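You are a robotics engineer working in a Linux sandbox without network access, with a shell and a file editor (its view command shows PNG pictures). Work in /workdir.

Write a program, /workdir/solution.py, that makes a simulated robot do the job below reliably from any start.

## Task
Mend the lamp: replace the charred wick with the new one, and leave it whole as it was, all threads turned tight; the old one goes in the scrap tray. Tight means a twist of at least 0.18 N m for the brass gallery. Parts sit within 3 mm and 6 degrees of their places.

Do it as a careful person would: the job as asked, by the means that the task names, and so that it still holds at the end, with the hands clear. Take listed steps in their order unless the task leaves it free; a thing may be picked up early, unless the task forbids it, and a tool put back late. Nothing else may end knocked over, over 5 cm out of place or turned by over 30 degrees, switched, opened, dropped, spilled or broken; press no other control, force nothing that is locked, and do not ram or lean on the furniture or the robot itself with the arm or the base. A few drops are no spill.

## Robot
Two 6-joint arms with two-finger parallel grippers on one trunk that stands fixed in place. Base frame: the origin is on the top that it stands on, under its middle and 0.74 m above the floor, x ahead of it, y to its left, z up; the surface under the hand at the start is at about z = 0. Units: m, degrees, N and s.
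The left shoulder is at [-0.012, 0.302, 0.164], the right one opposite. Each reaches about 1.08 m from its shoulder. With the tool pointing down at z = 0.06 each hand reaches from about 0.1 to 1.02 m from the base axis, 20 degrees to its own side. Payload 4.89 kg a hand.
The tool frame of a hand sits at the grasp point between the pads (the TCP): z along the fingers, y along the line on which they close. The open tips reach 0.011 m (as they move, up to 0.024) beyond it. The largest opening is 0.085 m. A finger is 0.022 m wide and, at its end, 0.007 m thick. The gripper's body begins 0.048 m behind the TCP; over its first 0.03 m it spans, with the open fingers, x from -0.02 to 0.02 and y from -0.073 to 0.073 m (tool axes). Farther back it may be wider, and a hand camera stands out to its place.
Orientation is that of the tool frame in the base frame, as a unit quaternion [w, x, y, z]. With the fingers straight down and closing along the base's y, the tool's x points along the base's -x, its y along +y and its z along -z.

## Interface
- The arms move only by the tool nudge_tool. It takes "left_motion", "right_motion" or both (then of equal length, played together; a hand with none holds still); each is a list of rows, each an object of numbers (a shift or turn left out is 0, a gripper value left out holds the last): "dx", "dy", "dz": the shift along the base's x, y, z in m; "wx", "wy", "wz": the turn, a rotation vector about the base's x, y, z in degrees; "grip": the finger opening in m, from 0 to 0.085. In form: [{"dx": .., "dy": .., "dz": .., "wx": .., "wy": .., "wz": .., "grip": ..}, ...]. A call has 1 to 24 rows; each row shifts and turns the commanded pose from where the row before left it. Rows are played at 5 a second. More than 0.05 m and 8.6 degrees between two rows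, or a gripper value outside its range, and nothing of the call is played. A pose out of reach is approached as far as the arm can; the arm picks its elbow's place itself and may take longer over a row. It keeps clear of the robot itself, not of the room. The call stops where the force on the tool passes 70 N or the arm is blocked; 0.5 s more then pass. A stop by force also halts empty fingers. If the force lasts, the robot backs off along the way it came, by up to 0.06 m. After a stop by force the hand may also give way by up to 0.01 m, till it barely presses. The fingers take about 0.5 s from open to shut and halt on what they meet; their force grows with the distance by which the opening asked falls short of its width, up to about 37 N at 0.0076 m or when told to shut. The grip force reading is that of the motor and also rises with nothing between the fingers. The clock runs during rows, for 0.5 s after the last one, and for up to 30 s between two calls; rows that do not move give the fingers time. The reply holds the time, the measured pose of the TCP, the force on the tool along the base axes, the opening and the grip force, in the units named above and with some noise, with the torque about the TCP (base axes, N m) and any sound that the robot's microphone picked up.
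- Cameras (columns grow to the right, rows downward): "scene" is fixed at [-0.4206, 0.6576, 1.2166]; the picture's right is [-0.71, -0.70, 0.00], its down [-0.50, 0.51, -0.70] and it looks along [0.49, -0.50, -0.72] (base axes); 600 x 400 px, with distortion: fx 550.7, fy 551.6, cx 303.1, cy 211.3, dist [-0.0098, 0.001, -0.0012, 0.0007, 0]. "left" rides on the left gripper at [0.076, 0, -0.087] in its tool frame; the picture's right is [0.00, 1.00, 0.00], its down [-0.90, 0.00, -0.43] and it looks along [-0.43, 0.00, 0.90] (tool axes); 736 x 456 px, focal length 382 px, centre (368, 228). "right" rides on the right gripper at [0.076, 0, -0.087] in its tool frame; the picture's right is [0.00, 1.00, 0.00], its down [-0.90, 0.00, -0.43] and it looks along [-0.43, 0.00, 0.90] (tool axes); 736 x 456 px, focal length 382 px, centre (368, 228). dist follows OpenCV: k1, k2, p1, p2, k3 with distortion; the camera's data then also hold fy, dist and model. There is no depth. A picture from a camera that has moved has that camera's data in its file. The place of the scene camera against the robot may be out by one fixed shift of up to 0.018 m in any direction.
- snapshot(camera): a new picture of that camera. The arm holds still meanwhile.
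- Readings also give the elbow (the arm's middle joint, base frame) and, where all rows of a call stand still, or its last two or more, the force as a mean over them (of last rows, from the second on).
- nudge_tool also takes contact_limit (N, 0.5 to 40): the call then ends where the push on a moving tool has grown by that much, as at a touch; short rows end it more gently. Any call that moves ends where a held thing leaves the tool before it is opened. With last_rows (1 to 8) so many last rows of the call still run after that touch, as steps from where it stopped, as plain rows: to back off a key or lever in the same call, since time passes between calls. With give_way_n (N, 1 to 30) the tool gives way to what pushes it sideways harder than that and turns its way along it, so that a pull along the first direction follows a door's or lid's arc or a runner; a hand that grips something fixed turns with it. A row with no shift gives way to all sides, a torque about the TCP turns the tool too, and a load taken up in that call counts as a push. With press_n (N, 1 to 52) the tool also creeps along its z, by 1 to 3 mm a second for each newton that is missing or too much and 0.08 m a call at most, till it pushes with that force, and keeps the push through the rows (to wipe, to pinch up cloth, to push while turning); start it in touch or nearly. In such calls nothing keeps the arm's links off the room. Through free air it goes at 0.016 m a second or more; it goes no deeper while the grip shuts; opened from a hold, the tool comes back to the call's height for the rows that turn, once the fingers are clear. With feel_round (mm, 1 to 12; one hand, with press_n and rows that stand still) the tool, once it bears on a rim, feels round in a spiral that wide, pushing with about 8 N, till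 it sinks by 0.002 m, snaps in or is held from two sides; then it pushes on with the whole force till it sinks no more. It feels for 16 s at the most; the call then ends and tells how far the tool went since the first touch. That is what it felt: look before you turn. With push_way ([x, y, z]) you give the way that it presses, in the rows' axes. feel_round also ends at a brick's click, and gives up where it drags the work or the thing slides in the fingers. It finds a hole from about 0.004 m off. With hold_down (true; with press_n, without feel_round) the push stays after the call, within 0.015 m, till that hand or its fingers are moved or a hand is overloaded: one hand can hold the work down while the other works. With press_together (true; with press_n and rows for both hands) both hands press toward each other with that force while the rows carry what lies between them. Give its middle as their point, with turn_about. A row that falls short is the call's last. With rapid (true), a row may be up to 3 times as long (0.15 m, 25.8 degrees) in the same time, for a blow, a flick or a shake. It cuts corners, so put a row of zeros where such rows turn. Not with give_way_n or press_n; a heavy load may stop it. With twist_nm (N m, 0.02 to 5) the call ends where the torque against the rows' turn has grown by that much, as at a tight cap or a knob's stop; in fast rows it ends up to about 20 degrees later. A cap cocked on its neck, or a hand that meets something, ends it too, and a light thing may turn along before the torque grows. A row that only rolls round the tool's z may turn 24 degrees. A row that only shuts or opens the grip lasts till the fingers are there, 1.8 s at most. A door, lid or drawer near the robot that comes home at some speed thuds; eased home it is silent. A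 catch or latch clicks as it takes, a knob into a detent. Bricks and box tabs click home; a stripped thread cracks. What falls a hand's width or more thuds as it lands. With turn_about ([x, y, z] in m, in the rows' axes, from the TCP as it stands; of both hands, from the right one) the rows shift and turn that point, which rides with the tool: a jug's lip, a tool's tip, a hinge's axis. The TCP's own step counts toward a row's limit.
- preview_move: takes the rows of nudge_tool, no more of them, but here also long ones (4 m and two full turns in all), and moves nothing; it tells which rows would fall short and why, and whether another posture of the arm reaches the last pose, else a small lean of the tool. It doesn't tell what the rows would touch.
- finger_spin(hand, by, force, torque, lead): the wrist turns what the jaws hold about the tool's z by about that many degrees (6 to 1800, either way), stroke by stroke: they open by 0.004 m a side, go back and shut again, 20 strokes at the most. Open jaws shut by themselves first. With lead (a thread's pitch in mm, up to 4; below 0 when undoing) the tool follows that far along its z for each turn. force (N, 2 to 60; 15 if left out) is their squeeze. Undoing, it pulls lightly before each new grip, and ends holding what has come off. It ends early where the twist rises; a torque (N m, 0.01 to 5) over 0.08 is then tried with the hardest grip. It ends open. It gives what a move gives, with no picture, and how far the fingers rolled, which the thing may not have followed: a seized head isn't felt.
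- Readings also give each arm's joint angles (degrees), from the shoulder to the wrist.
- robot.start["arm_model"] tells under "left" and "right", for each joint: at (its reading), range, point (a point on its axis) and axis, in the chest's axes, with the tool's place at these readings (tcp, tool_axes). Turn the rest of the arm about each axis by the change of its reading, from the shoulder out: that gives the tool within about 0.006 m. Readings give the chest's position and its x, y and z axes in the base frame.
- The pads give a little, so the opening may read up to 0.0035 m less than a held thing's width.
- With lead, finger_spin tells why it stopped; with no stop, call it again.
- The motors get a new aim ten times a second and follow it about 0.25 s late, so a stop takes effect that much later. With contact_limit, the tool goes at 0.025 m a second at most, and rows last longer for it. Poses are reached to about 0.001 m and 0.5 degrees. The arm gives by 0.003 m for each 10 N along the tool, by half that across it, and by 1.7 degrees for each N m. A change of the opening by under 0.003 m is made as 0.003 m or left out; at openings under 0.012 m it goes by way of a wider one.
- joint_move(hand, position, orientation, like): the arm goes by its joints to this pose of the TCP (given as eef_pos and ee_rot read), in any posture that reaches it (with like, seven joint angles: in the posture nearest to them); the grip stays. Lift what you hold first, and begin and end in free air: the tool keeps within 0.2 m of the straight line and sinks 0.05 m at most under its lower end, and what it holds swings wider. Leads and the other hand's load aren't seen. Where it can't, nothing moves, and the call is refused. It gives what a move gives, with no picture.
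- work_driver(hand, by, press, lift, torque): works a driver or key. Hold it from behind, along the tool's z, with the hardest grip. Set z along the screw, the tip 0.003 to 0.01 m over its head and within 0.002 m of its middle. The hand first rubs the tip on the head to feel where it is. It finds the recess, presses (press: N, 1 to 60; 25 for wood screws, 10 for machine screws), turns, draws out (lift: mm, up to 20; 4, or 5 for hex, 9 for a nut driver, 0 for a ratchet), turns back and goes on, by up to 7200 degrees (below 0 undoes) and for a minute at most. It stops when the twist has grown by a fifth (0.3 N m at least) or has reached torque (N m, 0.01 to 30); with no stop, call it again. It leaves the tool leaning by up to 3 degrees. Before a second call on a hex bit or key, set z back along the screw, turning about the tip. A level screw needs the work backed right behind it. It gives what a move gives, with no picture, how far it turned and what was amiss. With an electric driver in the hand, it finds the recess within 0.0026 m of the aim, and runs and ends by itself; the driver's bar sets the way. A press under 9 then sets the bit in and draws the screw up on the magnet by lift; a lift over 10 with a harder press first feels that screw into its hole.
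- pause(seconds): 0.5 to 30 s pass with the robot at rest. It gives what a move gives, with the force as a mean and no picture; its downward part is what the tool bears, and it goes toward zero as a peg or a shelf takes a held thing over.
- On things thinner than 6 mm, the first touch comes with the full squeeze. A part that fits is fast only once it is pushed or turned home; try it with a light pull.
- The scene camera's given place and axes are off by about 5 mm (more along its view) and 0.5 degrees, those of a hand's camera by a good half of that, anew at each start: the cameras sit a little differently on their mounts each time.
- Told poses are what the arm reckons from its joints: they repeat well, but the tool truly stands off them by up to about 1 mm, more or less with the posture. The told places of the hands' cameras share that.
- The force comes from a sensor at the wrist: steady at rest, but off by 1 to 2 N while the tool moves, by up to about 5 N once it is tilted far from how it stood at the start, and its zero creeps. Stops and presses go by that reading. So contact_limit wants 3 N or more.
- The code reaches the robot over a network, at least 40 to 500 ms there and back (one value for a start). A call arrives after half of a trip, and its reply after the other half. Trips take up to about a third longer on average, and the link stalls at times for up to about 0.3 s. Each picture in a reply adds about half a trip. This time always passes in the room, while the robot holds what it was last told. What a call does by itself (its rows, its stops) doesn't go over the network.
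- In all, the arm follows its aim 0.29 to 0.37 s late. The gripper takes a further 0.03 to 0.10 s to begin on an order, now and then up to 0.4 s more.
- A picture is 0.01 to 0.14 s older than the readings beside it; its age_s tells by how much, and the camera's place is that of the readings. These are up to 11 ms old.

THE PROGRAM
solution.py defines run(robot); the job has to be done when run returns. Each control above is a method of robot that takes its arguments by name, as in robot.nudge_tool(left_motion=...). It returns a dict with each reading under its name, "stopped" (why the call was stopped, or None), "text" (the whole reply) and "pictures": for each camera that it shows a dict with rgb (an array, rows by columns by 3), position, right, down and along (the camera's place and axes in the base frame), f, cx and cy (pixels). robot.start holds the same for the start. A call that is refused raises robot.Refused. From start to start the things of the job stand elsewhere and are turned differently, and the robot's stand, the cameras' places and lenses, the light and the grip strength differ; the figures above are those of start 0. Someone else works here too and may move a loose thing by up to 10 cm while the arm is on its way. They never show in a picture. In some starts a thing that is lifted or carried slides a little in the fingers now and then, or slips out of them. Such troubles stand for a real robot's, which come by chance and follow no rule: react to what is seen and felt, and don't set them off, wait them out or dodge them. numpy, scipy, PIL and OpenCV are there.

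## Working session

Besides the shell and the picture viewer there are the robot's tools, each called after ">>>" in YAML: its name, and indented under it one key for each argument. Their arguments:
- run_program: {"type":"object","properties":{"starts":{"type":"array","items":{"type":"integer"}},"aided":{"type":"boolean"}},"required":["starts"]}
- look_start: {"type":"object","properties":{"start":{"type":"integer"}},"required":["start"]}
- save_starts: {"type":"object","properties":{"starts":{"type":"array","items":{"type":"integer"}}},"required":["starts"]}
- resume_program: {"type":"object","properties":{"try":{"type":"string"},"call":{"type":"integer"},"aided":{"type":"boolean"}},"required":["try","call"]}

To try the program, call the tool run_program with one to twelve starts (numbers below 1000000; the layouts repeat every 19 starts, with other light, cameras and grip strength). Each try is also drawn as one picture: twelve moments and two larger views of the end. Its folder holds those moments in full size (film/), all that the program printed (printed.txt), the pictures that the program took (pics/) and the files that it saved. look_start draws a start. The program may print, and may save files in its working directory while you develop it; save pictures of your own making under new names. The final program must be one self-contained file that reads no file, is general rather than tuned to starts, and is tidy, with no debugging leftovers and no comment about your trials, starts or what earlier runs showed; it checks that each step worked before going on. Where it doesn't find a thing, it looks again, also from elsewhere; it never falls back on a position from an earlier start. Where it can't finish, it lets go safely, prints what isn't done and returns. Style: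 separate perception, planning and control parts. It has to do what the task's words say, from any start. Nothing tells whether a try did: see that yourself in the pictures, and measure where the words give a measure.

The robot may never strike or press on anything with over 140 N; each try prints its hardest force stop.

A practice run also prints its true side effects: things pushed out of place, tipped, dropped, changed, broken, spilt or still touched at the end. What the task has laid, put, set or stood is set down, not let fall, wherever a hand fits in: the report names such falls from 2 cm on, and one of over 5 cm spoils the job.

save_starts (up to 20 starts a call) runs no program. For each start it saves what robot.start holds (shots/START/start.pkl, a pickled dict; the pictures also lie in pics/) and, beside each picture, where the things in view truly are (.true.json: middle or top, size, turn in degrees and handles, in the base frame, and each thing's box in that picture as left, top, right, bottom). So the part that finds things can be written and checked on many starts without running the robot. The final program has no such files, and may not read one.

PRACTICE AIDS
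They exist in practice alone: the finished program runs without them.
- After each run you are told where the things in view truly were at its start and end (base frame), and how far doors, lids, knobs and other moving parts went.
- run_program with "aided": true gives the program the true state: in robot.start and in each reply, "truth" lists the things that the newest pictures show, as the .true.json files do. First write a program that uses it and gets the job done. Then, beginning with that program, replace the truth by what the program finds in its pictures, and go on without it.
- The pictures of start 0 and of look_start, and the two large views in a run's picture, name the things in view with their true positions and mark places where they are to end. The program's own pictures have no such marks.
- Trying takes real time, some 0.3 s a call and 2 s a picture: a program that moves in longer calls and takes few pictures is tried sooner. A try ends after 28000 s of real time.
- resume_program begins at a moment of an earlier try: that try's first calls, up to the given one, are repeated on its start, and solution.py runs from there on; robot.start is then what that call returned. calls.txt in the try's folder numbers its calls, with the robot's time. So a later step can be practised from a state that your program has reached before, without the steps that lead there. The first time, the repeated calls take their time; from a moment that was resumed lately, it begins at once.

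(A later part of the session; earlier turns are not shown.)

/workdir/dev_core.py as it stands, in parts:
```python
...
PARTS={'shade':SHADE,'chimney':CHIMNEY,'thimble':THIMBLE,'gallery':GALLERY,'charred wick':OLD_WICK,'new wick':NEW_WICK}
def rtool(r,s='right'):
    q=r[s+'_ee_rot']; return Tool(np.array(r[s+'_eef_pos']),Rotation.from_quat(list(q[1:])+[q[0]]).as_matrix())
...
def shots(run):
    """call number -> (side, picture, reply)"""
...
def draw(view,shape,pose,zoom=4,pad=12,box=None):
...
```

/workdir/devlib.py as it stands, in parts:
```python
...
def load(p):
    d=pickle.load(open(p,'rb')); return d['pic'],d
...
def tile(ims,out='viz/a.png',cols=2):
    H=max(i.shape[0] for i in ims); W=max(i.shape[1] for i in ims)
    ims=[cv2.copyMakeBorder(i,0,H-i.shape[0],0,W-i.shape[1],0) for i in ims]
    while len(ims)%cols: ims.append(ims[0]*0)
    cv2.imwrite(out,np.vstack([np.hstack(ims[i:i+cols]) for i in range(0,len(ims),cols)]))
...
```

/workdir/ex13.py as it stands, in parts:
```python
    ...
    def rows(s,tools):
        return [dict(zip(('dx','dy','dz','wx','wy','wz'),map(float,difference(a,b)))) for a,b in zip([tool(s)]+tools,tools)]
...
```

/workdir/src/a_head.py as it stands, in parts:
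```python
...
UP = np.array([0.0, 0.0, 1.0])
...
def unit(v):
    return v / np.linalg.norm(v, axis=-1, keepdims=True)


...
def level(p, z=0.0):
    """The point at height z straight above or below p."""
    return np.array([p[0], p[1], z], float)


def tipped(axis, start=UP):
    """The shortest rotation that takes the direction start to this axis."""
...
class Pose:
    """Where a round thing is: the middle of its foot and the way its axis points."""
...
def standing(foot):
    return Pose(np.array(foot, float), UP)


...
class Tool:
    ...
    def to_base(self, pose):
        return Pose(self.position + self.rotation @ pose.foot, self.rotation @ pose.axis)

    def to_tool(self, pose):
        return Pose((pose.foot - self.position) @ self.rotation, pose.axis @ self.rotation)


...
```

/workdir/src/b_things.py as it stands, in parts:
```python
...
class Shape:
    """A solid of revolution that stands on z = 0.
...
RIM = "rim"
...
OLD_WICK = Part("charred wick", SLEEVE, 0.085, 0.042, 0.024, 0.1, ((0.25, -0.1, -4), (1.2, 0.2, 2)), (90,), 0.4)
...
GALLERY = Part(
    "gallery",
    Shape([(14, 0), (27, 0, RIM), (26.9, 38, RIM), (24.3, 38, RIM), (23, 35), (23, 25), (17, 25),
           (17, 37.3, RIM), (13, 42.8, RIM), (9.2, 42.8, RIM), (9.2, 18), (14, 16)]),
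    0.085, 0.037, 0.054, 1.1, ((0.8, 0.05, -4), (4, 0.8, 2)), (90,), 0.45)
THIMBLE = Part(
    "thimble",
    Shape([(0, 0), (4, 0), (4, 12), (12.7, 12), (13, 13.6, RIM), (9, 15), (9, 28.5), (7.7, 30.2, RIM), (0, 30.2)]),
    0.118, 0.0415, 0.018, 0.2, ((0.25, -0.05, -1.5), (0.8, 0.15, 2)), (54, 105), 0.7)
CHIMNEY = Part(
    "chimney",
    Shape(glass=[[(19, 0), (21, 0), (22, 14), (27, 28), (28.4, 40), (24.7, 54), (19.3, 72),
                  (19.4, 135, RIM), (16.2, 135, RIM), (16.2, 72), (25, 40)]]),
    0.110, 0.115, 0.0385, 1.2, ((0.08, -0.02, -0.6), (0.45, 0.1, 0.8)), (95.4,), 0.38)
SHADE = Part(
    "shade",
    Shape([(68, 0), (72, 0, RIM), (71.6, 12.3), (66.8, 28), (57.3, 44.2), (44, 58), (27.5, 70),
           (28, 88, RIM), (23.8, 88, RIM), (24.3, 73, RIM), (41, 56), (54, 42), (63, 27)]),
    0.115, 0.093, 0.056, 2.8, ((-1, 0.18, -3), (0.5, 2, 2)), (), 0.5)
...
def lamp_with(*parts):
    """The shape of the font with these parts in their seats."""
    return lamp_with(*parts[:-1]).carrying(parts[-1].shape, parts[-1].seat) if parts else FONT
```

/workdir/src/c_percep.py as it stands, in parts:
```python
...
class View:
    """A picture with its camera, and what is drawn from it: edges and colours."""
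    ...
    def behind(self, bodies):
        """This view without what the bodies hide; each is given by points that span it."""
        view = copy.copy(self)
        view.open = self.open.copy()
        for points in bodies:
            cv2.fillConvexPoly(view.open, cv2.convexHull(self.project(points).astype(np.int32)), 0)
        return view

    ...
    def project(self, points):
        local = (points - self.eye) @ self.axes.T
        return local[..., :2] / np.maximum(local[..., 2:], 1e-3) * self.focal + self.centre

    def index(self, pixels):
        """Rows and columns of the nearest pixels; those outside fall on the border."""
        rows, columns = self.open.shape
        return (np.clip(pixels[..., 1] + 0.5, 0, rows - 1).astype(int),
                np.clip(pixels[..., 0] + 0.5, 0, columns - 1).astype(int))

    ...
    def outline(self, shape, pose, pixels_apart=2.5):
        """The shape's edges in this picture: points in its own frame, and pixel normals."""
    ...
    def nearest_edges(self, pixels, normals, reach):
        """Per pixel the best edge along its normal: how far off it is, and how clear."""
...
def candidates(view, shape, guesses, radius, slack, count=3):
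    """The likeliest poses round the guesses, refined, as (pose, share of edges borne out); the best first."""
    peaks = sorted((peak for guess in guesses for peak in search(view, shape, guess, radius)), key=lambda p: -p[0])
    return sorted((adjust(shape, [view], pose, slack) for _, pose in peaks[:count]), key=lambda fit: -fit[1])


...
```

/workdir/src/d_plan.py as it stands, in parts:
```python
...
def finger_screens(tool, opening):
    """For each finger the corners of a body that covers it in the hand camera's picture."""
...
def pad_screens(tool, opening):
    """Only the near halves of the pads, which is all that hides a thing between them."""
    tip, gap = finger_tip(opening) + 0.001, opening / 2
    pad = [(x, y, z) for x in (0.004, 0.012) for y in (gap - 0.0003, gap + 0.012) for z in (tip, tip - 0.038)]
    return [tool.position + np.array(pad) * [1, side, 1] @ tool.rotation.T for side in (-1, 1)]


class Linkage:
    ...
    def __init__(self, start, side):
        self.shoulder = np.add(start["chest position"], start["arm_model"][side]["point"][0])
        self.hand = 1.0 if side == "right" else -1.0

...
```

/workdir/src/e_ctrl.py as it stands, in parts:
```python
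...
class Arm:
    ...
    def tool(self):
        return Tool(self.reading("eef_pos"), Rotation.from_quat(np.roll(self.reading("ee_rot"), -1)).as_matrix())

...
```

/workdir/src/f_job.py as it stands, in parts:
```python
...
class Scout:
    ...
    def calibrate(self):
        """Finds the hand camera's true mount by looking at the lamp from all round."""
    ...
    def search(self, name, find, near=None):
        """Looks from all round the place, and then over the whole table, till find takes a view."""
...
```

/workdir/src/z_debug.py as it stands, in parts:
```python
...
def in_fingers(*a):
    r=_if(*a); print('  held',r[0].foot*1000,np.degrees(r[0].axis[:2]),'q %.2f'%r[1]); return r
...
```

View /workdir/viz/a.png

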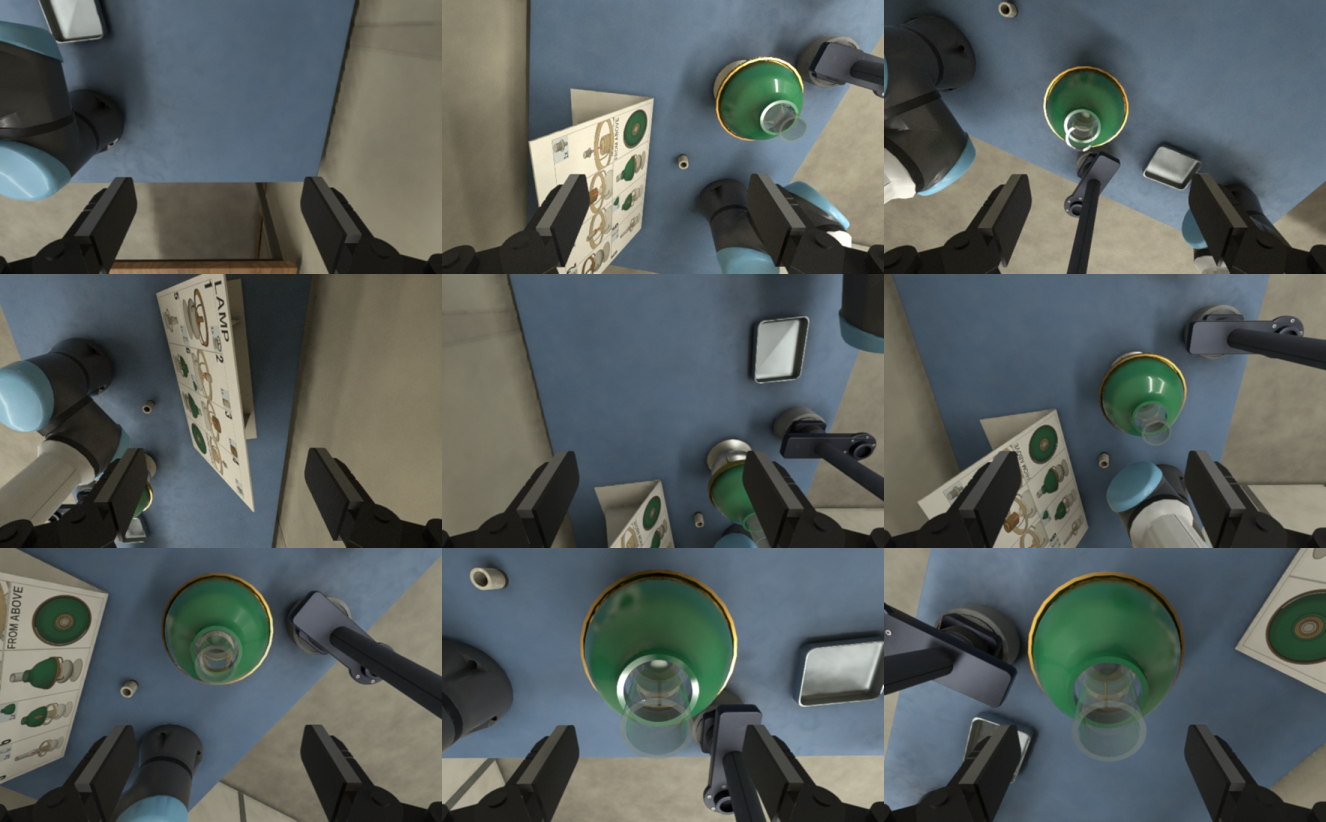

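```bash
cd /workdir; grep -h '^mount' runs/0[12]*/printed.txt | cut -c1-60 | tail -32; python - <<'E'
from dev_core import *
S=shots('runs/023_start93'); ks=sorted(S)
full=lamp_with(OLD_WICK,GALLERY,THIMBLE,CHIMNEY,SHADE); ims=[]
true=standing([.15,.1,0])
vs=[]
for k in (19,23,28,32,36,13):
    s,p,r=S[k]; v=View(p).behind(finger_screens(rtool(r),r['right_opening'])); vs.append(v)
    c=candidates(v,full,[standing([.15,.1,z]) for z in (-.016,-.008,0,.008,.016)],0.015,(.003,.003,.005,0,0),3)
    print(k,p['f'],[(c_[0].foot*1000,round(c_[1],2)) for c_ in c[:2]])
    if k in (19,23,28): ims.append(draw(v,full,true,2,25))
tile(ims,'viz/a.png',3)
m,pose,sh=calibrate(vs,full,true); print(m*([1000]*3+[1]*3),pose,sh)
E
```

```text
mount [ 1.76  2.98  1.02 -0.04 -0.12 -0.1 ] cpu 27
mount [-2.15  0.79  1.72  0.09 -0.05 -0.03] cpu 17
mount [ 2.44  0.53  6.11 -0.06 -0.08 -0.08] cpu 21
mount [ 1.95  0.63  2.93 -0.03 -0.23 -0.12] cpu 20
mount [ 0.45 -1.59 -4.53  0.06  0.01  0.01] cpu 20
mount [ 2.66 -0.87 -2.45 -0.07  0.05  0.02] cpu 20
mount [ 1.22 -0.08 -2.25  0.01 -0.06 -0.03] cpu 21
mount [-0.59 -3.12  0.38  0.06  0.06  0.  ] cpu 21
mount [0.2  2.42 0.8  0.1  0.29 0.16] cpu 14
mount [-1.6  -0.44  0.34 -0.1   0.19  0.13] cpu 20
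mount [ 0.24  2.    4.28 -0.18 -0.27 -0.11] cpu 21
mount [-0.53 -1.96  0.03  0.06 -0.01 -0.01] cpu 21
mount [-2.48  2.37  3.19 -0.12  0.17  0.1 ] cpu 22
mount [-0.1   1.87  3.45 -0.15 -0.14 -0.13] cpu 26
mount [-2.04  0.6   1.65  0.1  -0.03 -0.03] cpu 29
mount [ 2.7  -0.98 -2.52 -0.07  0.06  0.02] cpu 43
mount [0.41 2.57 1.06 0.05 0.34 0.19] cpu 15
mount [ 0.14  2.15  4.29 -0.22 -0.27 -0.15] cpu 38
mount [-2.46  2.48  3.22 -0.14  0.17  0.13] cpu 28
mount [ 0.   -3.04  0.68 -0.29 -0.17 -0.09] cpu 12
mount [-0.41 -0.55  2.88  0.03 -0.1  -0.04] cpu 29
mount [ 0.71 -0.59  5.24 -0.44 -0.37 -0.27] cpu 28
mount [-0.33 -0.09 -1.93  0.    0.   -0.03] cpu 12
mount [-2.55 -0.62  0.04 -0.27 -0.02  0.  ] cpu 12
mount [-0.45 -0.41  5.81 -0.22 -0.1  -0.05] cpu 26
mount [-1.59  2.17 -0.09  0.26 -0.01 -0.03] cpu 12
mount [ 1.05  0.29  7.14 -0.   -0.17 -0.07] cpu 21
mount [-3.48  2.06  4.61 -0.3  -0.26 -0.21] cpu 24
mount [-0.06 -0.19  0.57  0.01  0.02  0.02] cpu 24
mount [-2.59 -0.23 -4.85  0.28 -0.1  -0.08] cpu 23
mount [-0.22 -0.37  1.56 -0.25  0.3   0.18] cpu 22
mount [0. 0. 0. 0. 0. 0.] cpu 124
19 381.7 [(array([151.29,  99.59,   4.56]), np.float64(0.55)), (array([151.6 ,  99.36,   5.75]), np.float64(0.54))]
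23 381.7 [(array([151.09, 100.88,   4.98]), np.float64(0.52)), (array([148.38, 100.21,   0.65]), np.float64(0.33))]
28 381.7 [(array([147.61, 100.68,   5.05]), np.float64(0.47)), (array([147.67, 100.15,   6.12]), np.float64(0.33))]
32 381.7 [(array([149.66,  97.96,   5.  ]), np.float64(0.54)), (array([150.72, 100.77,   0.41]), np.float64(0.32))]
36 381.7 [(array([151.59,  96.49,   8.41]), np.float64(0.52)), (array([149.53, 102.79,   0.84]), np.float64(0.45))]
13 381.7 [(array([151.72,  98.63,   4.26]), np.float64(0.62)), (array([151.88,  97.5 ,   6.26]), np.float64(0.59))]
[ 0.32 -0.72  4.74 -0.   -0.3   0.05] Pose(foot=array([0.15, 0.1 , 0.  ]), axis=array([0., 0., 1.])) 0.5646587455098093
```

View /workdir/viz/a.png

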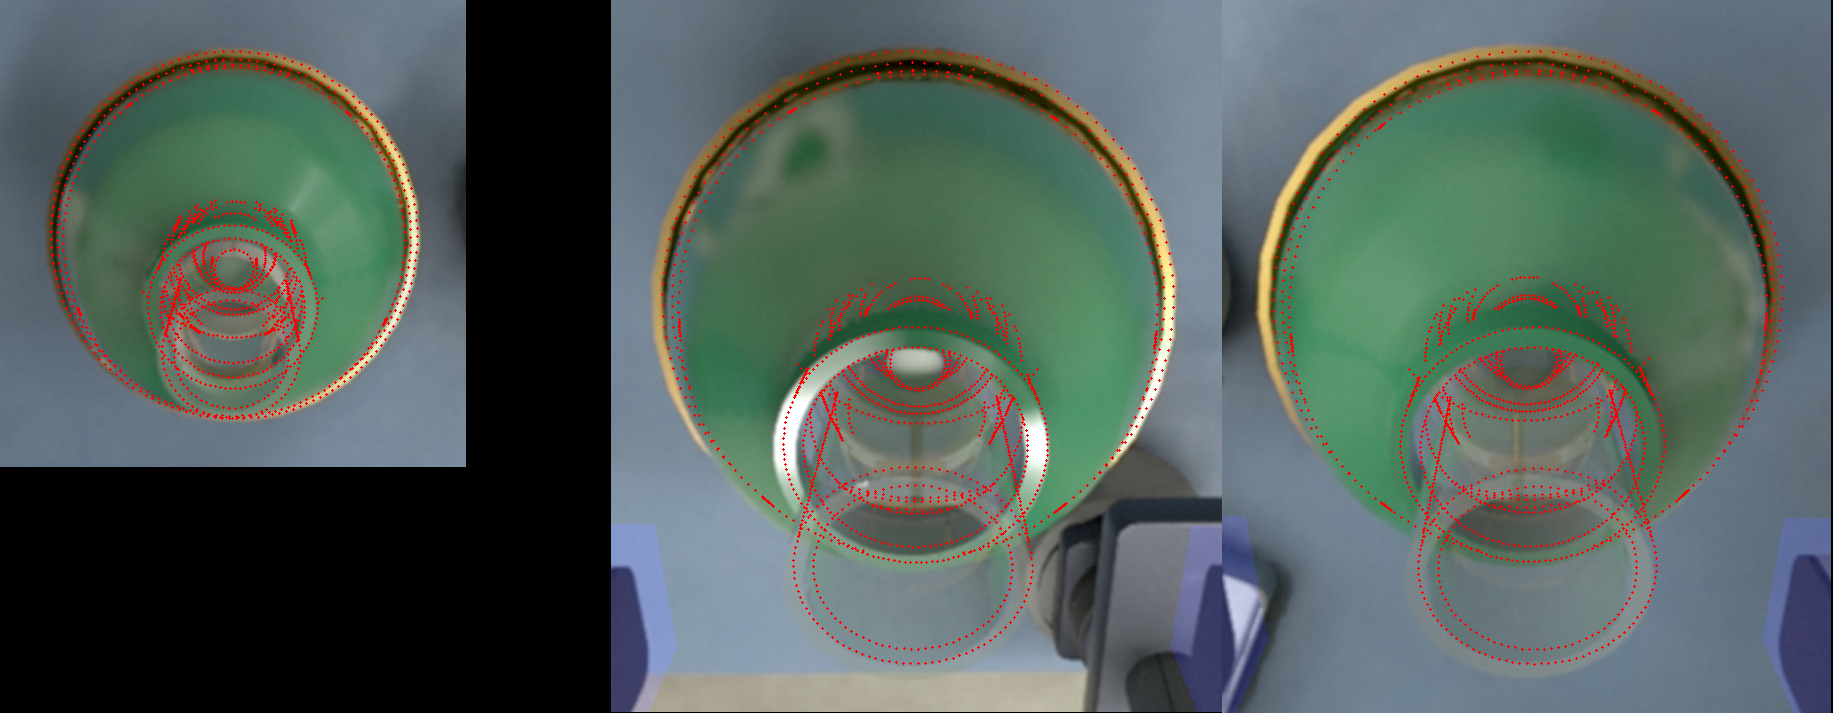

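```bash
cd /workdir; cat > ins.py <<'E'
import sys,re
from dev_core import *
# for each insertion: believed against true offsets (mm)
NAMES={'new wick':'new wick','gallery':'brass gallery','thimble':'perforated thimble','chimney':'glass chimney','shade':'green shade'}
for run in sys.argv[1:]:
    L=open(run+'/printed.txt').read().split('\n'); s,log=pickle.load(open(run+'/log.pkl','rb'))
    held=lamp=None; n=0; seq=[]
    for l in L:
        m=re.match(r'   #(\d+) t',l)
        if m: n=int(m[1]); seq.append((n,l))
        if l.startswith('  held'): held=l[7:]
        if l.startswith('  lamp'): lamp=l[7:]
        if l.startswith('  INSERT'):
            name=re.match(r'  INSERT (.*) (True|False)',l)[1]
            k=[a for a,b in seq if "'contact_limit': 3.5" in b and re.search(r'd=\[\s*-?0\.\d*\s+-?0\.\d*\s+-',b)][-1]
            r=log[k-2][2] if 'right_eef_pos' in log[k-2][2] else log[k-3][2]; r1=log[k-1][2]
            T={t['name']:t for t in (r.get('truth') or []) if 'centre' in t}
            t=T.get(NAMES[name]); f=T.get('oil lamp font')
            print(run[-11:],l[9:].ljust(22),'#%d'%k,'held',held[:52],'lamp',lamp[5:32],'true',t and (t['centre'][:2],t['tilt']),f and f['centre'][:2],'F',r1['right_contact_force'],'roll',r1['right_joint angles'][6])
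E
python ins.py runs/023_start8[0148] runs/023_start90 | grep -E 'thimble|wick' | cut -c1-230
```

```text
023_start80 new wick True 0.1      #187 held [-0.78  0.12 41.58] [ 0.12 -0.05] q 0.76 lamp [149.15 -99.99  -0.15] [0.8 true ([0.149, -0.1], 0) [0.149, -0.1] F [-1.3, -0.6, 0.9] roll -60.0
023_start80 thimble True 1.1       #283 held [ 0.57 -0.01 40.73] [-0.31 -0.06] q 0.50 lamp [148.77 -99.45  -0.02] [0.8 true ([0.149, -0.1], 0) [0.149, -0.1] F [-1.5, -0.9, 1.3] roll -60.1
023_start81 new wick True -0.3     #180 held [-0.19 -0.16 42.11] [ 0.55 -0.24] q 0.78 lamp [151.36   1.68   0.04] [0.8 true ([0.151, 0.0], 0) [0.15, 0.0] F [0.4, 0.4, 1.3] roll -59.9
023_start81 thimble False 32.2     #273 held [ 0.33 -0.08 41.45] [-0.05 -0.12] q 0.55 lamp [150.07   1.78  -0.13] [0.8 true ([0.149, 0.001], 0) [0.15, 0.0] F [0.3, -0.4, 0.2] roll -59.8
023_start81 thimble False 31.1     #282 held [ 0.29 -0.11 42.28] [-0.14 -0.29] q 0.53 lamp [150.15   1.51  -0.12] [0.8 true ([0.15, 0.001], 0) [0.15, 0.0] F [-0.1, 0.0, -0.7] roll -59.8
023_start81 thimble True 0.3       #291 held [ 0.33 -0.18 41.51] [-0.21 -0.3 ] q 0.59 lamp [150.24   1.49   0.01] [0.8 true ([0.15, -0.001], 0) [0.15, 0.0] F [-0.3, 0.3, 1.1] roll -60.1
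023_start84 new wick False 64.7    #202 held [-0.9   0.41 41.96] [ 0.41 -0.41] q 0.80 lamp [149.03  99.26   0.04] [0.8 true ([0.15, 0.099], 0) [0.149, 0.099] F [-0.8, 0.2, 0.2] roll -60.4
023_start84 new wick True -0.4     #211 held [-1.17  0.48 41.98] [ 0.47 -0.28] q 0.84 lamp [148.82  99.36  -0.1 ] [0.8 true ([0.149, 0.099], 1) [0.149, 0.099] F [-0.6, 0.0, 2.4] roll -60.0
023_start84 thimble False 32.6     #304 held [ 0.54  0.33 41.1 ] [-0.09  0.42] q 0.51 lamp [148.52  98.65  -0.16] [0.8 true ([0.149, 0.098], 0) [0.149, 0.098] F [-1.3, -0.9, 1.6] roll -59.7
023_start84 thimble False 32.1     #313 held [ 0.57  0.39 41.16] [-0.12  0.36] q 0.58 lamp [148.27  98.4   -0.21] [0.8 true ([0.148, 0.099], 0) [0.149, 0.098] F [0.3, -0.6, 1.1] roll -60.4
023_start84 thimble True 0.4       #322 held [ 0.58  0.55 41.28] [-0.14  0.42] q 0.61 lamp [148.28  98.6   -0.14] [0.8 true ([0.149, 0.099], 0) [0.149, 0.098] F [-0.8, 0.1, 1.9] roll -60.4
023_start88 new wick True -0.7     #208 held [-0.53 -0.21 42.45] [ 0.27 -0.02] q 0.81 lamp [150.06  -0.79  -0.07] [0.7 true ([0.15, -0.001], 0) [0.15, -0.001] F [-0.4, -0.2, 1.1] roll -59.8
023_start88 thimble True -0.5      #302 held [ 0.33 -0.02 42.03] [-0.2  -0.01] q 0.49 lamp [149.45  -1.85  -0.33] [0.8 true ([0.15, -0.002], 0) [0.149, -0.002] F [-0.1, 0.0, 1.1] roll -60.0
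023_start90 new wick True -0.3     #213 held [ 0.27 -0.4  42.73] [ 0.07 -0.13] q 0.88 lamp [149.5  100.79  -0.2 ] [0.8 true ([0.149, 0.1], 0) [0.149, 0.1] F [0.1, 0.5, -0.1] roll -59.8
023_start90 thimble False 32.5     #306 held [ 0.69 -0.01 42.35] [-0.29 -0.14] q 0.57 lamp [148.87 100.18  -0.17] [0.8 true ([0.149, 0.1], 0) [0.149, 0.1] F [-0.3, -0.7, 0.3] roll -60.0
023_start90 thimble True -0.4      #315 held [ 0.66  0.02 42.12] [-0.32 -0.06] q 0.62 lamp [149.15 100.    -0.13] [0.8 true ([0.149, 0.1], 0) [0.149, 0.1] F [0.4, -0.3, 0.0] roll -60.0
```

```bash
cd /workdir; cat > ins.py <<'E'
import sys,re
from dev_core import *
# for each insertion: believed offset of the foot from the lamp's axis before and after the descent, in the tool's axes (mm)
def nums(s): return np.array([float(x) for x in re.findall(r'-?\d+\.?\d*',s)])
for run in sys.argv[1:]:
    L=open(run+'/printed.txt').read().split('\n'); s,log=pickle.load(open(run+'/log.pkl','rb'))
    held=lamp=None; seq=[]
    for l in L:
        m=re.match(r'   #(\d+) t',l)
        if m and "'contact_limit': 3.5" in l and re.search(r'd=\[\s*-?0\.\d*\s+-?0\.\d*\s+-',l): seq.append((int(m[1]),held,lamp))
        if l.startswith('  held'): held=nums(l)
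        if l.startswith('  lamp'): lamp=nums(l)
        if l.startswith('  INSERT'):
            k,h,la=seq[-1]; out=[]
            for r in (log[k-2][2],log[k-1][2]):
                t=rtool(r); d=t.position*1000+t.rotation@h[:3]-la[:3]; d[2]=0; out.append((d@t.rotation)[:2])
            print(run[-11:],l[9:].ljust(22),'#%d'%k,'held',h[:5],'before',out[0],'after',out[1])
E
python ins.py runs/020* runs/021_start{57,72,73,77} runs/023_start8[0148] runs/023_start90 | grep -E 'thimble|wick' | sort -k2,3 -s| cut -c1-230
```

```text
020_start70 new wick True -0.3     #165 held [ 0.18  0.23 42.26  0.2  -0.12] before [-0.26 -0.3 ] after [-0.26 -0.3 ]
021_start57 new wick True -0.3     #184 held [-0.28 -0.23 41.9   0.07 -0.11] before [0.15 0.5 ] after [-0.8  -0.28]
021_start72 new wick True -0.1     #210 held [ 0.5  -0.41 41.63  0.28 -0.07] before [-0.08 -0.34] after [-0.36 -0.64]
021_start73 new wick False 65.4    #163 held [-0.16 -0.13 41.43 -0.04  0.35] before [ 0.36 -0.13] after [ 0.16 -0.37]
021_start73 new wick True -0.3     #170 held [-0.43 -0.14 41.77  0.02  0.56] before [-0.33 -0.08] after [-0.22 -0.25]
021_start77 new wick True -0.7     #166 held [-0.29 -0.21 42.3  -0.04 -0.33] before [ 0.09 -0.47] after [-0.17 -0.62]
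023_start80 new wick True 0.1      #187 held [-0.78  0.12 41.58  0.12 -0.05] before [-0.28  0.01] after [-0.52 -0.03]
023_start81 new wick True -0.3     #180 held [-0.19 -0.16 42.11  0.55 -0.24] before [0.28 0.04] after [0.14 0.08]
023_start84 new wick False 64.7    #202 held [-0.75  0.24 41.63  0.42  0.  ] before [-0.2  -0.23] after [-0.22 -0.67]
023_start84 new wick True -0.4     #211 held [-1.17  0.48 41.98  0.47 -0.28] before [-0.54  0.12] after [-0.38 -0.27]
023_start88 new wick True -0.7     #208 held [-0.53 -0.21 42.45  0.27 -0.02] before [-0.19 -0.38] after [-0.54 -0.42]
023_start90 new wick True -0.3     #213 held [ 0.27 -0.4  42.73  0.07 -0.13] before [ 0.14 -0.08] after [0.16 0.06]
023_start81 thimble False 32.2     #273 held [ 0.39 -0.01 41.2   0.03 -0.01] before [-0.47  0.04] after [ 0.02 -0.34]
023_start81 thimble False 31.1     #282 held [ 0.29 -0.09 41.82 -0.1  -0.21] before [-0.19 -0.12] after [-0.45 -0.27]
023_start84 thimble False 32.6     #304 held [ 0.53  0.13 41.33 -0.09  0.14] before [ 0.39 -0.04] after [ 0.04 -0.41]
023_start84 thimble False 32.1     #313 held [ 0.58  0.42 41.24 -0.06  0.49] before [-0.16 -0.33] after [-0.03 -0.15]
023_start90 thimble False 32.5     #306 held [ 0.7   0.19 41.64 -0.3   0.18] before [ 0.13 -0.29] after [-0.14 -0.31]
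020_start70 thimble True 0.1       #254 held [ 0.74 -0.06 41.87 -0.11 -0.08] before [0.03 0.47] after [-0.15  0.16]
021_start57 thimble True -0.4      #271 held [ 0.06 -0.17 41.9  -0.16 -0.31] before [ 0.03 -0.29] after [ 0.12 -0.47]
021_start72 thimble True -0.7      #298 held [ 0.42 -0.06 42.54 -0.09 -0.11] before [ 0.33 -0.32] after [ 0.25 -0.37]
021_start73 thimble True -0.4      #280 held [ 0.55 -0.18 42.39 -0.14 -0.23] before [ 0.54 -0.02] after [-0.32 -0.35]
021_start77 thimble True 0.0       #253 held [ 0.09 -0.13 41.46 -0.16 -0.18] before [-0.11 -0.07] after [-0.32 -0.24]
023_start80 thimble True 1.1       #283 held [ 0.57 -0.01 40.73 -0.31 -0.06] before [ 0.09 -0.31] after [ 0.1  -0.15]
023_start81 thimble True 0.3       #291 held [ 0.33 -0.18 41.51 -0.21 -0.3 ] before [0.95 0.19] after [0.64 0.13]
023_start84 thimble True 0.4       #322 held [ 0.58  0.55 41.28 -0.14  0.42] before [0.29 0.22] after [0.45 0.34]
023_start88 thimble True -0.5      #302 held [ 0.33 -0.02 42.03 -0.2  -0.01] before [ 0.04 -0.13] after [-0.31 -0.32]
023_start90 thimble True -0.4      #315 held [ 0.66  0.02 42.12 -0.32 -0.06] before [-0.51 -0.59] after [-0.42 -0.23]
```

```bash
cd /workdir; cat > bias.py <<'E'
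import sys,re
from dev_core import *
NAMES={'new wick':'new wick','gallery':'brass gallery','thimble':'perforated thimble','chimney':'glass chimney','shade':'green shade'}
def nums(s): return np.array([float(x) for x in re.findall(r'-?\d+\.?\d*',s)])
res={}
for run in sys.argv[1:]:
    L=open(run+'/printed.txt').read().split('\n'); s,log=pickle.load(open(run+'/log.pkl','rb'))
    held=lamp=None; seq=[]
    for l in L:
        m=re.match(r'   #(\d+) t',l)
        if m and "'contact_limit': 3.5" in l and re.search(r'd=\[\s*-?0\.\d*\s+-?0\.\d*\s+-',l): seq.append((int(m[1]),held,lamp))
        if l.startswith('  held'): held=nums(l)
        if l.startswith('  lamp'): lamp=nums(l)
        if l.startswith('  INSERT'):
            name=re.match(r'  INSERT (.*) (True|False)',l)[1]; k,h,la=seq[-1]
            for j in range(k-5,k-1):
                r=log[j][2]
                if 'right_eef_pos' not in r: continue
                T={t['name']:t for t in (r.get('truth') or []) if 'centre' in t}
                if NAMES[name] not in T or 'oil lamp font' not in T: continue
                t=rtool(r)
                if np.linalg.norm(t.position[:2]*1000-la[:2])>5: continue
                a=np.r_[np.radians(h[3:5]),-1]; c=t.position*1000+t.rotation@(h[:3]+a*PARTS[name].shape.height*500)
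                e1=c-np.array(T[NAMES[name]]['centre'])*1000; e2=la[:3]-np.array(T['oil lamp font']['centre'])*1000; e2[2]=0
                res.setdefault(name,[]).append(np.r_[e1@t.rotation,(e2@t.rotation)[:2]])
for n,v in res.items():
    v=np.array(v); print(n,len(v),'held err',v[:,:3].mean(0),'lamp err',v[:,3:].mean(0),'relative',(v[:,:2]-v[:,3:]).mean(0),'sd',(v[:,:2]-v[:,3:]).std(0))
E
python bias.py runs/020* runs/021_start{57,72,73,77} runs/023_start8[0148] runs/023_start90; python - <<'E'
from dev_core import *
import re
ims=[]
for run,k in (('runs/023_start81',271),('runs/023_start84',302),('runs/023_start90',304)):
    S=shots(run); k=max(i for i in S if i<=k); s,p,r=S[k]
    m=np.array([float(x) for x in re.findall(r'-?\d+\.?\d*',[l for l in open(run+'/printed.txt') if l.startswith('mount')][0])[:6]])/([1000]*3+[1]*3)
    t=rtool(r); v=View(p,m).behind(pad_screens(t,r['right_opening']))
    h,q=in_fingers(v,t,THIMBLE.shape,Pose(np.array([0,0,.0415]),-UP)); print(h.foot*1000,q)
    im=draw(v,THIMBLE.shape,t.to_base(h),5,6); ims.append(im)
tile(ims,'viz/a.png',3)
E
```

```text
new wick 24 held err [-0.6  -0.28  0.21] lamp err [-0.39 -0.47] relative [-0.21  0.19] sd [0.34 0.47]
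gallery 22 held err [-0.55 -0.18  0.79] lamp err [-0.48 -0.53] relative [-0.07  0.35] sd [0.35 0.43]
thimble 30 held err [-0.2  -0.2  -0.11] lamp err [-0.59 -0.35] relative [0.39 0.15] sd [0.55 0.43]
chimney 20 held err [-0.37 -0.23  0.31] lamp err [-0.42 -0.31] relative [0.05 0.08] sd [0.46 0.58]
shade 30 held err [-0.21 -0.09  0.21] lamp err [ 0.12 -0.39] relative [-0.33  0.3 ] sd [0.82 1.05]
[-0.03 -0.07 41.72] 0.5303030303030303
[-0.06  0.12 41.95] 0.5939849624060151
[-0.06  0.19 42.38] 0.6159420289855072
```

View /workdir/viz/a.png

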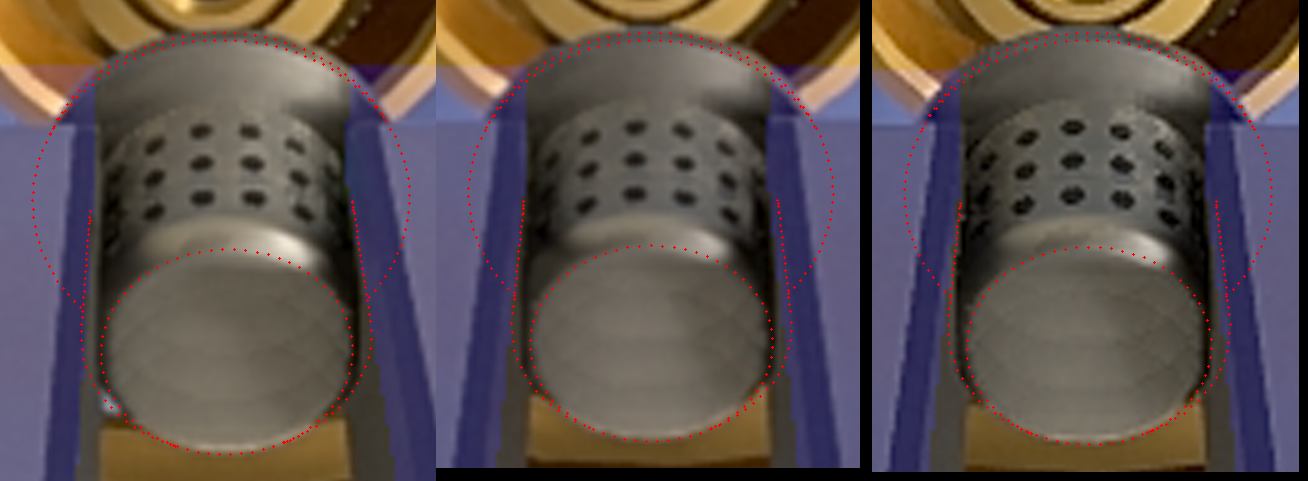

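```bash
cd /workdir; grep -A12 '>> take thimble' runs/023_start90/printed.txt | grep -v '^   #' | head; grep -v '^   #' runs/023_start90/printed.txt | sed -n '/>> fit thimble/,/>> take chimney/p' | grep held; cat > shapefit.py <<'E'
from dev_core import *
import re
from scipy.optimize import least_squares
def nums(s): return np.array([float(x) for x in re.findall(r'-?\d+\.?\d*',s)])
obs=[]
for run in glob.glob('runs/020*')+['runs/021_start%d'%i for i in (57,72,73,77)]+['runs/023_start%d'%i for i in (80,81,84,88,90)]:
    L=open(run+'/printed.txt').read().split('\n'); m=nums([l for l in L if l.startswith('mount')][0])[:6]/([1000]*3+[1]*3)
    s0,log=pickle.load(open(run+'/log.pkl','rb'))
    for k,(s,p,r) in shots(run).items():
        if s!='right': continue
        T={t['name']:t for t in (log[k-1][2].get('truth') or []) if 'centre' in t}
        if 'perforated thimble' not in T: continue
        t=T['perforated thimble']; tool=rtool(r); c=np.array(t['centre']); op=r['right_opening']
        if np.linalg.norm(c-tool.position)>0.12 or t['tilt']>1 or op<0.03: continue
        z=t['foot_top_z'][0]
        if z>0.1 and 'glass chimney' in T and T['glass chimney']['centre'][2]>0.1: continue
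        if 0.001<z and abs(z-0.118)>0.0011: continue
        v=View(p,m).behind(finger_screens(tool,op)); z=0.0 if z<0.01 else 0.118
        pose,q=candidates(v,THIMBLE.shape,[standing([c[0],c[1],z])],0.003,(0.003,0.003,0,0,0))[0]
        pts,n=v.outline(THIMBLE.shape,pose,1.5); W=pose.foot+pts; px=v.project(W)
        off,clear=v.nearest_edges(px,n,2.0); rr=np.hypot(pts[:,0],pts[:,1])
        rad=np.c_[pts[:,:2]/rr[:,None],np.zeros(len(pts))]
        J=lambda d:((v.project(W+1e-3*d)-px)*n).sum(1)
        obs.append(dict(z=z,q=q,off=off,clear=clear,key=np.round(np.c_[rr,pts[:,2]]*1000,1),Jr=J(rad),Jz=J(UP),Jx=J(np.array([1.,0,0])),Jy=J(np.array([0,1.,0])),d=((pose.foot-level(c,z))@tool.rotation)[:2]*1000))
pickle.dump(obs,open('viz/obs.pkl','wb'))
rings=[(12.7,12),(13,13.6),(7.7,30.2),(9,28.5),(4,0)]
for z in (0,0.118):
    O=[o for o in obs if o['z']==z]; print(z,len(O),'q',np.mean([o['q'] for o in O]),'err',np.mean([o['d'] for o in O],0))
    N=2*len(rings)+1; rows=[];b=[];w=[]
    for i,o in enumerate(O):
        A=np.zeros((len(o['off']),N+2*len(O))); A[:,N+2*i]=o['Jx']; A[:,N+2*i+1]=o['Jy']
        for j,g in enumerate(rings):
            m=(np.abs(o['key']-g)<0.06).all(1); A[m,2*j]=o['Jr'][m]; A[m,2*j+1]=o['Jz'][m]
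        m=(o['key'][:,0]==9)&(o['key'][:,1]<28.4)&(o['key'][:,1]>15.1); A[m,N-1]=o['Jr'][m]
        rows.append(A); b.append(o['off']); w.append(o['clear']**2)
    A=np.vstack(rows); b=np.hstack(b); w=np.hstack(w); x=np.zeros(A.shape[1])
    for _ in range(15):
        ww=w/(1+((b-A@x)/0.6)**2)**2; x=np.linalg.solve(A.T@(A*ww[:,None])+np.eye(len(x))*1.0,A.T@(ww*b))
    for j,g in enumerate(rings): print(g,x[2*j:2*j+2],'weight %.0f'%ww[A[:,2*j]!=0].sum(),'of',(A[:,2*j]!=0).sum())
    print('side',x[N-1])
E
python shapefit.py
```

```text
>> take thimble
  chose [150.62 100.41 219.5 ] roll 60 lean 0
  lamp True [150.45 100.48  -0.09] [0.9, 0.27]
  top thimble (array([-0.09, -0.02,  0.11]), '0.4')
--
>> take thimble
  chose [219.64 -89.62  41.48] roll 2 lean 0
  inplace thimble True [219.67 -89.32  -0.01] [0. 0. 1.] [0.75]
  inplace thimble True [219.65 -89.41  -0.04] [0. 0. 1.] [0.77, 0.36, 0.21]
  held [ 0.7   0.19 41.64] [-0.3   0.18] q 0.66
  held [ 0.69 -0.01 42.35] [-0.29 -0.14] q 0.57
  held [ 0.66  0.02 42.12] [-0.32 -0.06] q 0.62
0 24 q 0.7925244736085407 err [-0.45  0.3 ]
(12.7, 12) [0.27 1.37] weight 592 of 685
(13, 13.6) [ 0.01 -0.08] weight 1668 of 2080
(7.7, 30.2) [-0.01  0.23] weight 633 of 1623
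(9, 28.5) [-0.39 -0.03] weight 593 of 1015
(4, 0) [0. 0.] weight 0 of 0
side 0.374667805983893
0.118 20 q 0.8082381544643443 err [-0.33 -0.02]
(12.7, 12) [0.2  1.03] weight 510 of 638
(13, 13.6) [0.11 0.1 ] weight 1129 of 1660
(7.7, 30.2) [0.07 0.76] weight 431 of 1313
(9, 28.5) [-0.02 -0.13] weight 503 of 834
(4, 0) [0. 0.] weight 0 of 0
side 0.03147124126721861
```

```bash
cd /workdir; cat > t5.py <<'E'
from dev_core import *
import re
def nums(s): return np.array([float(x) for x in re.findall(r'-?\d+\.?\d*',s)])
shapes={'old':THIMBLE.shape,
 'a':Shape([(0,0),(4,0),(4,12),(9,12),(13,13.5,RIM),(9,15),(9,28.5),(7.7,30.6,RIM),(0,30.6)]),
 'b':Shape([(0,0),(4,0),(4,12),(9,12),(13.2,13.5,RIM),(9,15),(9,28.5),(7.7,30.2,RIM),(0,30.2)])}
R=[]
for run in glob.glob('runs/020*')+['runs/021_start%d'%i for i in (57,72,73,77)]+['runs/023_start%d'%i for i in (80,81,84,88,90)]:
    L=open(run+'/printed.txt').read().split('\n'); m=nums([l for l in L if l.startswith('mount')][0])[:6]/([1000]*3+[1]*3)
    s0,log=pickle.load(open(run+'/log.pkl','rb')); i=L.index('>> fit thimble')
    pos=nums([l for l in L[:i] if l.startswith('  inplace thimble')][-1])[:3]/1000
    g=[int(re.match(r'   #(\d+)',l)[1]) for l in L[:i] if re.match(r'   #(\d+)',l)][-3]
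    t=rtool(log[g-1][2]); prior=t.to_tool(standing(pos)); prior=Pose(prior.foot*[1,0,1],unit(prior.axis*[1,0,1]))
    S=shots(run); k=min(j for j in S if j>g); s,p,r=S[k]; t=rtool(r); v=View(p,m).behind(pad_screens(t,r['right_opening']))
    out=[prior.foot[[0,2]]*1000]
    for n,sh in shapes.items():
        h,q=in_fingers(v,t,sh,prior); out.append(np.r_[h.foot[[0,2]]*1000,q])
    print(run[-7:],*out); R.append(np.hstack(out))
print(np.mean(R,0))
E
python t5.py
```

```text
start70 [ 0.83 41.93] [ 0.74 41.89  0.48] [ 0.71 41.8   0.51] [-0.74 44.04  0.71]
start57 [ 0.1  41.47] [ 0.09 41.77  0.43] [ 0.05 41.84  0.48] [ 0.1  41.29  0.51]
start72 [ 0.39 41.75] [ 0.39 42.61  0.5 ] [ 0.31 42.9   0.59] [ 0.28 42.61  0.59]
start73 [ 0.54 42.05] [ 0.55 42.39  0.65] [ 0.55 42.77  0.5 ] [ 0.54 42.39  0.51]
start77 [ 0.12 41.51] [ 0.08 41.45  0.62] [ 0.15 41.74  0.51] [ 0.14 41.34  0.48]
start80 [ 0.55 41.75] [ 0.57 40.73  0.49] [-1.56 43.61  0.76] [-1.43 43.07  0.74]
start81 [ 0.34 41.68] [ 0.38 41.22  0.59] [ 0.39 41.61  0.46] [-1.81 44.    0.72]
start84 [ 0.5  41.51] [ 0.52 41.36  0.64] [ 0.53 41.75  0.59] [-1.   43.07  0.72]
start88 [ 0.31 41.55] [ 0.32 42.04  0.49] [ 0.24 42.52  0.49] [ 0.25 42.12  0.54]
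start90 [ 0.65 41.54] [ 0.69 41.65  0.67] [ 0.66 42.12  0.62] [ 0.67 41.66  0.62]
[ 0.43 41.67  0.43 41.71  0.56  0.2  42.27  0.55 -0.3  42.56  0.61]
```

```bash
cd /workdir; cat > t6.py <<'E'
from dev_core import *
import re
def nums(s): return np.array([float(x) for x in re.findall(r'-?\d+\.?\d*',s)])
ims=[]; res={}
for run in glob.glob('runs/020*')+['runs/021_start%d'%i for i in (57,72,73,77)]+['runs/023_start%d'%i for i in (80,81,84,88,90)]:
    L=open(run+'/printed.txt').read().split('\n'); m=nums([l for l in L if l.startswith('mount')][0])[:6]/([1000]*3+[1]*3)
    s0,log=pickle.load(open(run+'/log.pkl','rb')); i=L.index('>> fit thimble')
    pos=nums([l for l in L[:i] if l.startswith('  inplace thimble')][-1])[:3]/1000
    g=[int(re.match(r'   #(\d+)',l)[1]) for l in L[:i] if re.match(r'   #(\d+)',l)][-3]
    t=rtool(log[g-1][2]); prior=t.to_tool(standing(pos)); prior=Pose(prior.foot*[1,0,1],unit(prior.axis*[1,0,1]))
    S=shots(run); k=min(j for j in S if j>g); s,p,r=S[k]; t=rtool(r); v=View(p,m).behind(pad_screens(t,r['right_opening']))
    pose=t.to_base(prior); pts,n=v.outline(THIMBLE.shape,pose,1.5); px=v.project(pose.foot+pts@tipped(pose.axis).T)
    off,clear=v.nearest_edges(px,n,3.0); loc=(pts@tipped(pose.axis).T)@t.rotation
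    c=v.project(pose.foot+pts[:,2:]*pose.axis); out=off*np.sign(((px-c)*n).sum(1))
    key=np.round(np.c_[np.hypot(pts[:,0],pts[:,1]),pts[:,2]]*1000,1); row=[]
    for name,msk in (('fl_lo',key[:,1]==12),('fl',(key[:,1]==13.6)&(loc[:,0]>0)),('top_near',(key[:,1]==30.2)&(loc[:,0]>0.004)),('top_far',(key[:,1]==30.2)&(loc[:,0]<-0.004)),('top_side',(key[:,1]==30.2)&(abs(loc[:,0])<0.004)),('shoulder',key[:,1]==28.5),('side',(key[:,0]==9)&(key[:,1]<28.4))):
        msk=msk&(clear>0.5); row.append('%s %5.2f(%2d)'%(name,np.median(out[msk]) if msk.any() else np.nan,msk.sum()))
    print(run[-7:],*row)
    ims.append(draw(v,THIMBLE.shape,pose,3,6))
tile(ims,'viz/a.png',5)
E
python t6.py
```

```text
start70 fl_lo  0.44(28) fl -0.27(28) top_near -0.32(25) top_far  0.54(28) top_side -0.55(30) shoulder -0.92(33) side -1.66( 7)
start57 fl_lo  1.17(31) fl  0.36(31) top_near -0.22(27) top_far  0.06(25) top_side -0.42(28) shoulder -0.59(21) side   nan( 0)
start72 fl_lo -0.08(31) fl  1.13(25) top_near  1.15(25) top_far -1.50(26) top_side -0.99(30) shoulder -1.26(26) side -1.49(14)
start73 fl_lo  1.34(27) fl  0.42(28) top_near -0.37(28) top_far -0.59(26) top_side  0.33(32) shoulder -0.15(25) side   nan( 0)
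start77 fl_lo  0.58(27) fl -0.67(29) top_near -0.45(28) top_far  0.18(29) top_side  0.26(30) shoulder -0.56(25) side -0.58(15)
start80 fl_lo -0.79(27) fl  0.26(30) top_near  0.80(23) top_far  2.17(31) top_side -0.90(33) shoulder -0.50(27) side -1.28( 7)
start81 fl_lo  0.09(27) fl  1.26(27) top_near -0.39(25) top_far  0.80(28) top_side -0.56(32) shoulder -0.55(30) side -2.19( 8)
start84 fl_lo  0.53(28) fl  1.77(29) top_near -0.03(26) top_far  0.40(27) top_side -0.69(31) shoulder -0.27(28) side -1.23( 5)
start88 fl_lo -0.10(31) fl  1.01(23) top_near  0.19(25) top_far -0.76(27) top_side -0.53(26) shoulder -0.90(24) side   nan( 0)
start90 fl_lo  0.90(30) fl  2.07(31) top_near -0.08(26) top_far -0.29(26) top_side -0.97(32) shoulder -0.64(28) side -1.54(11)
```

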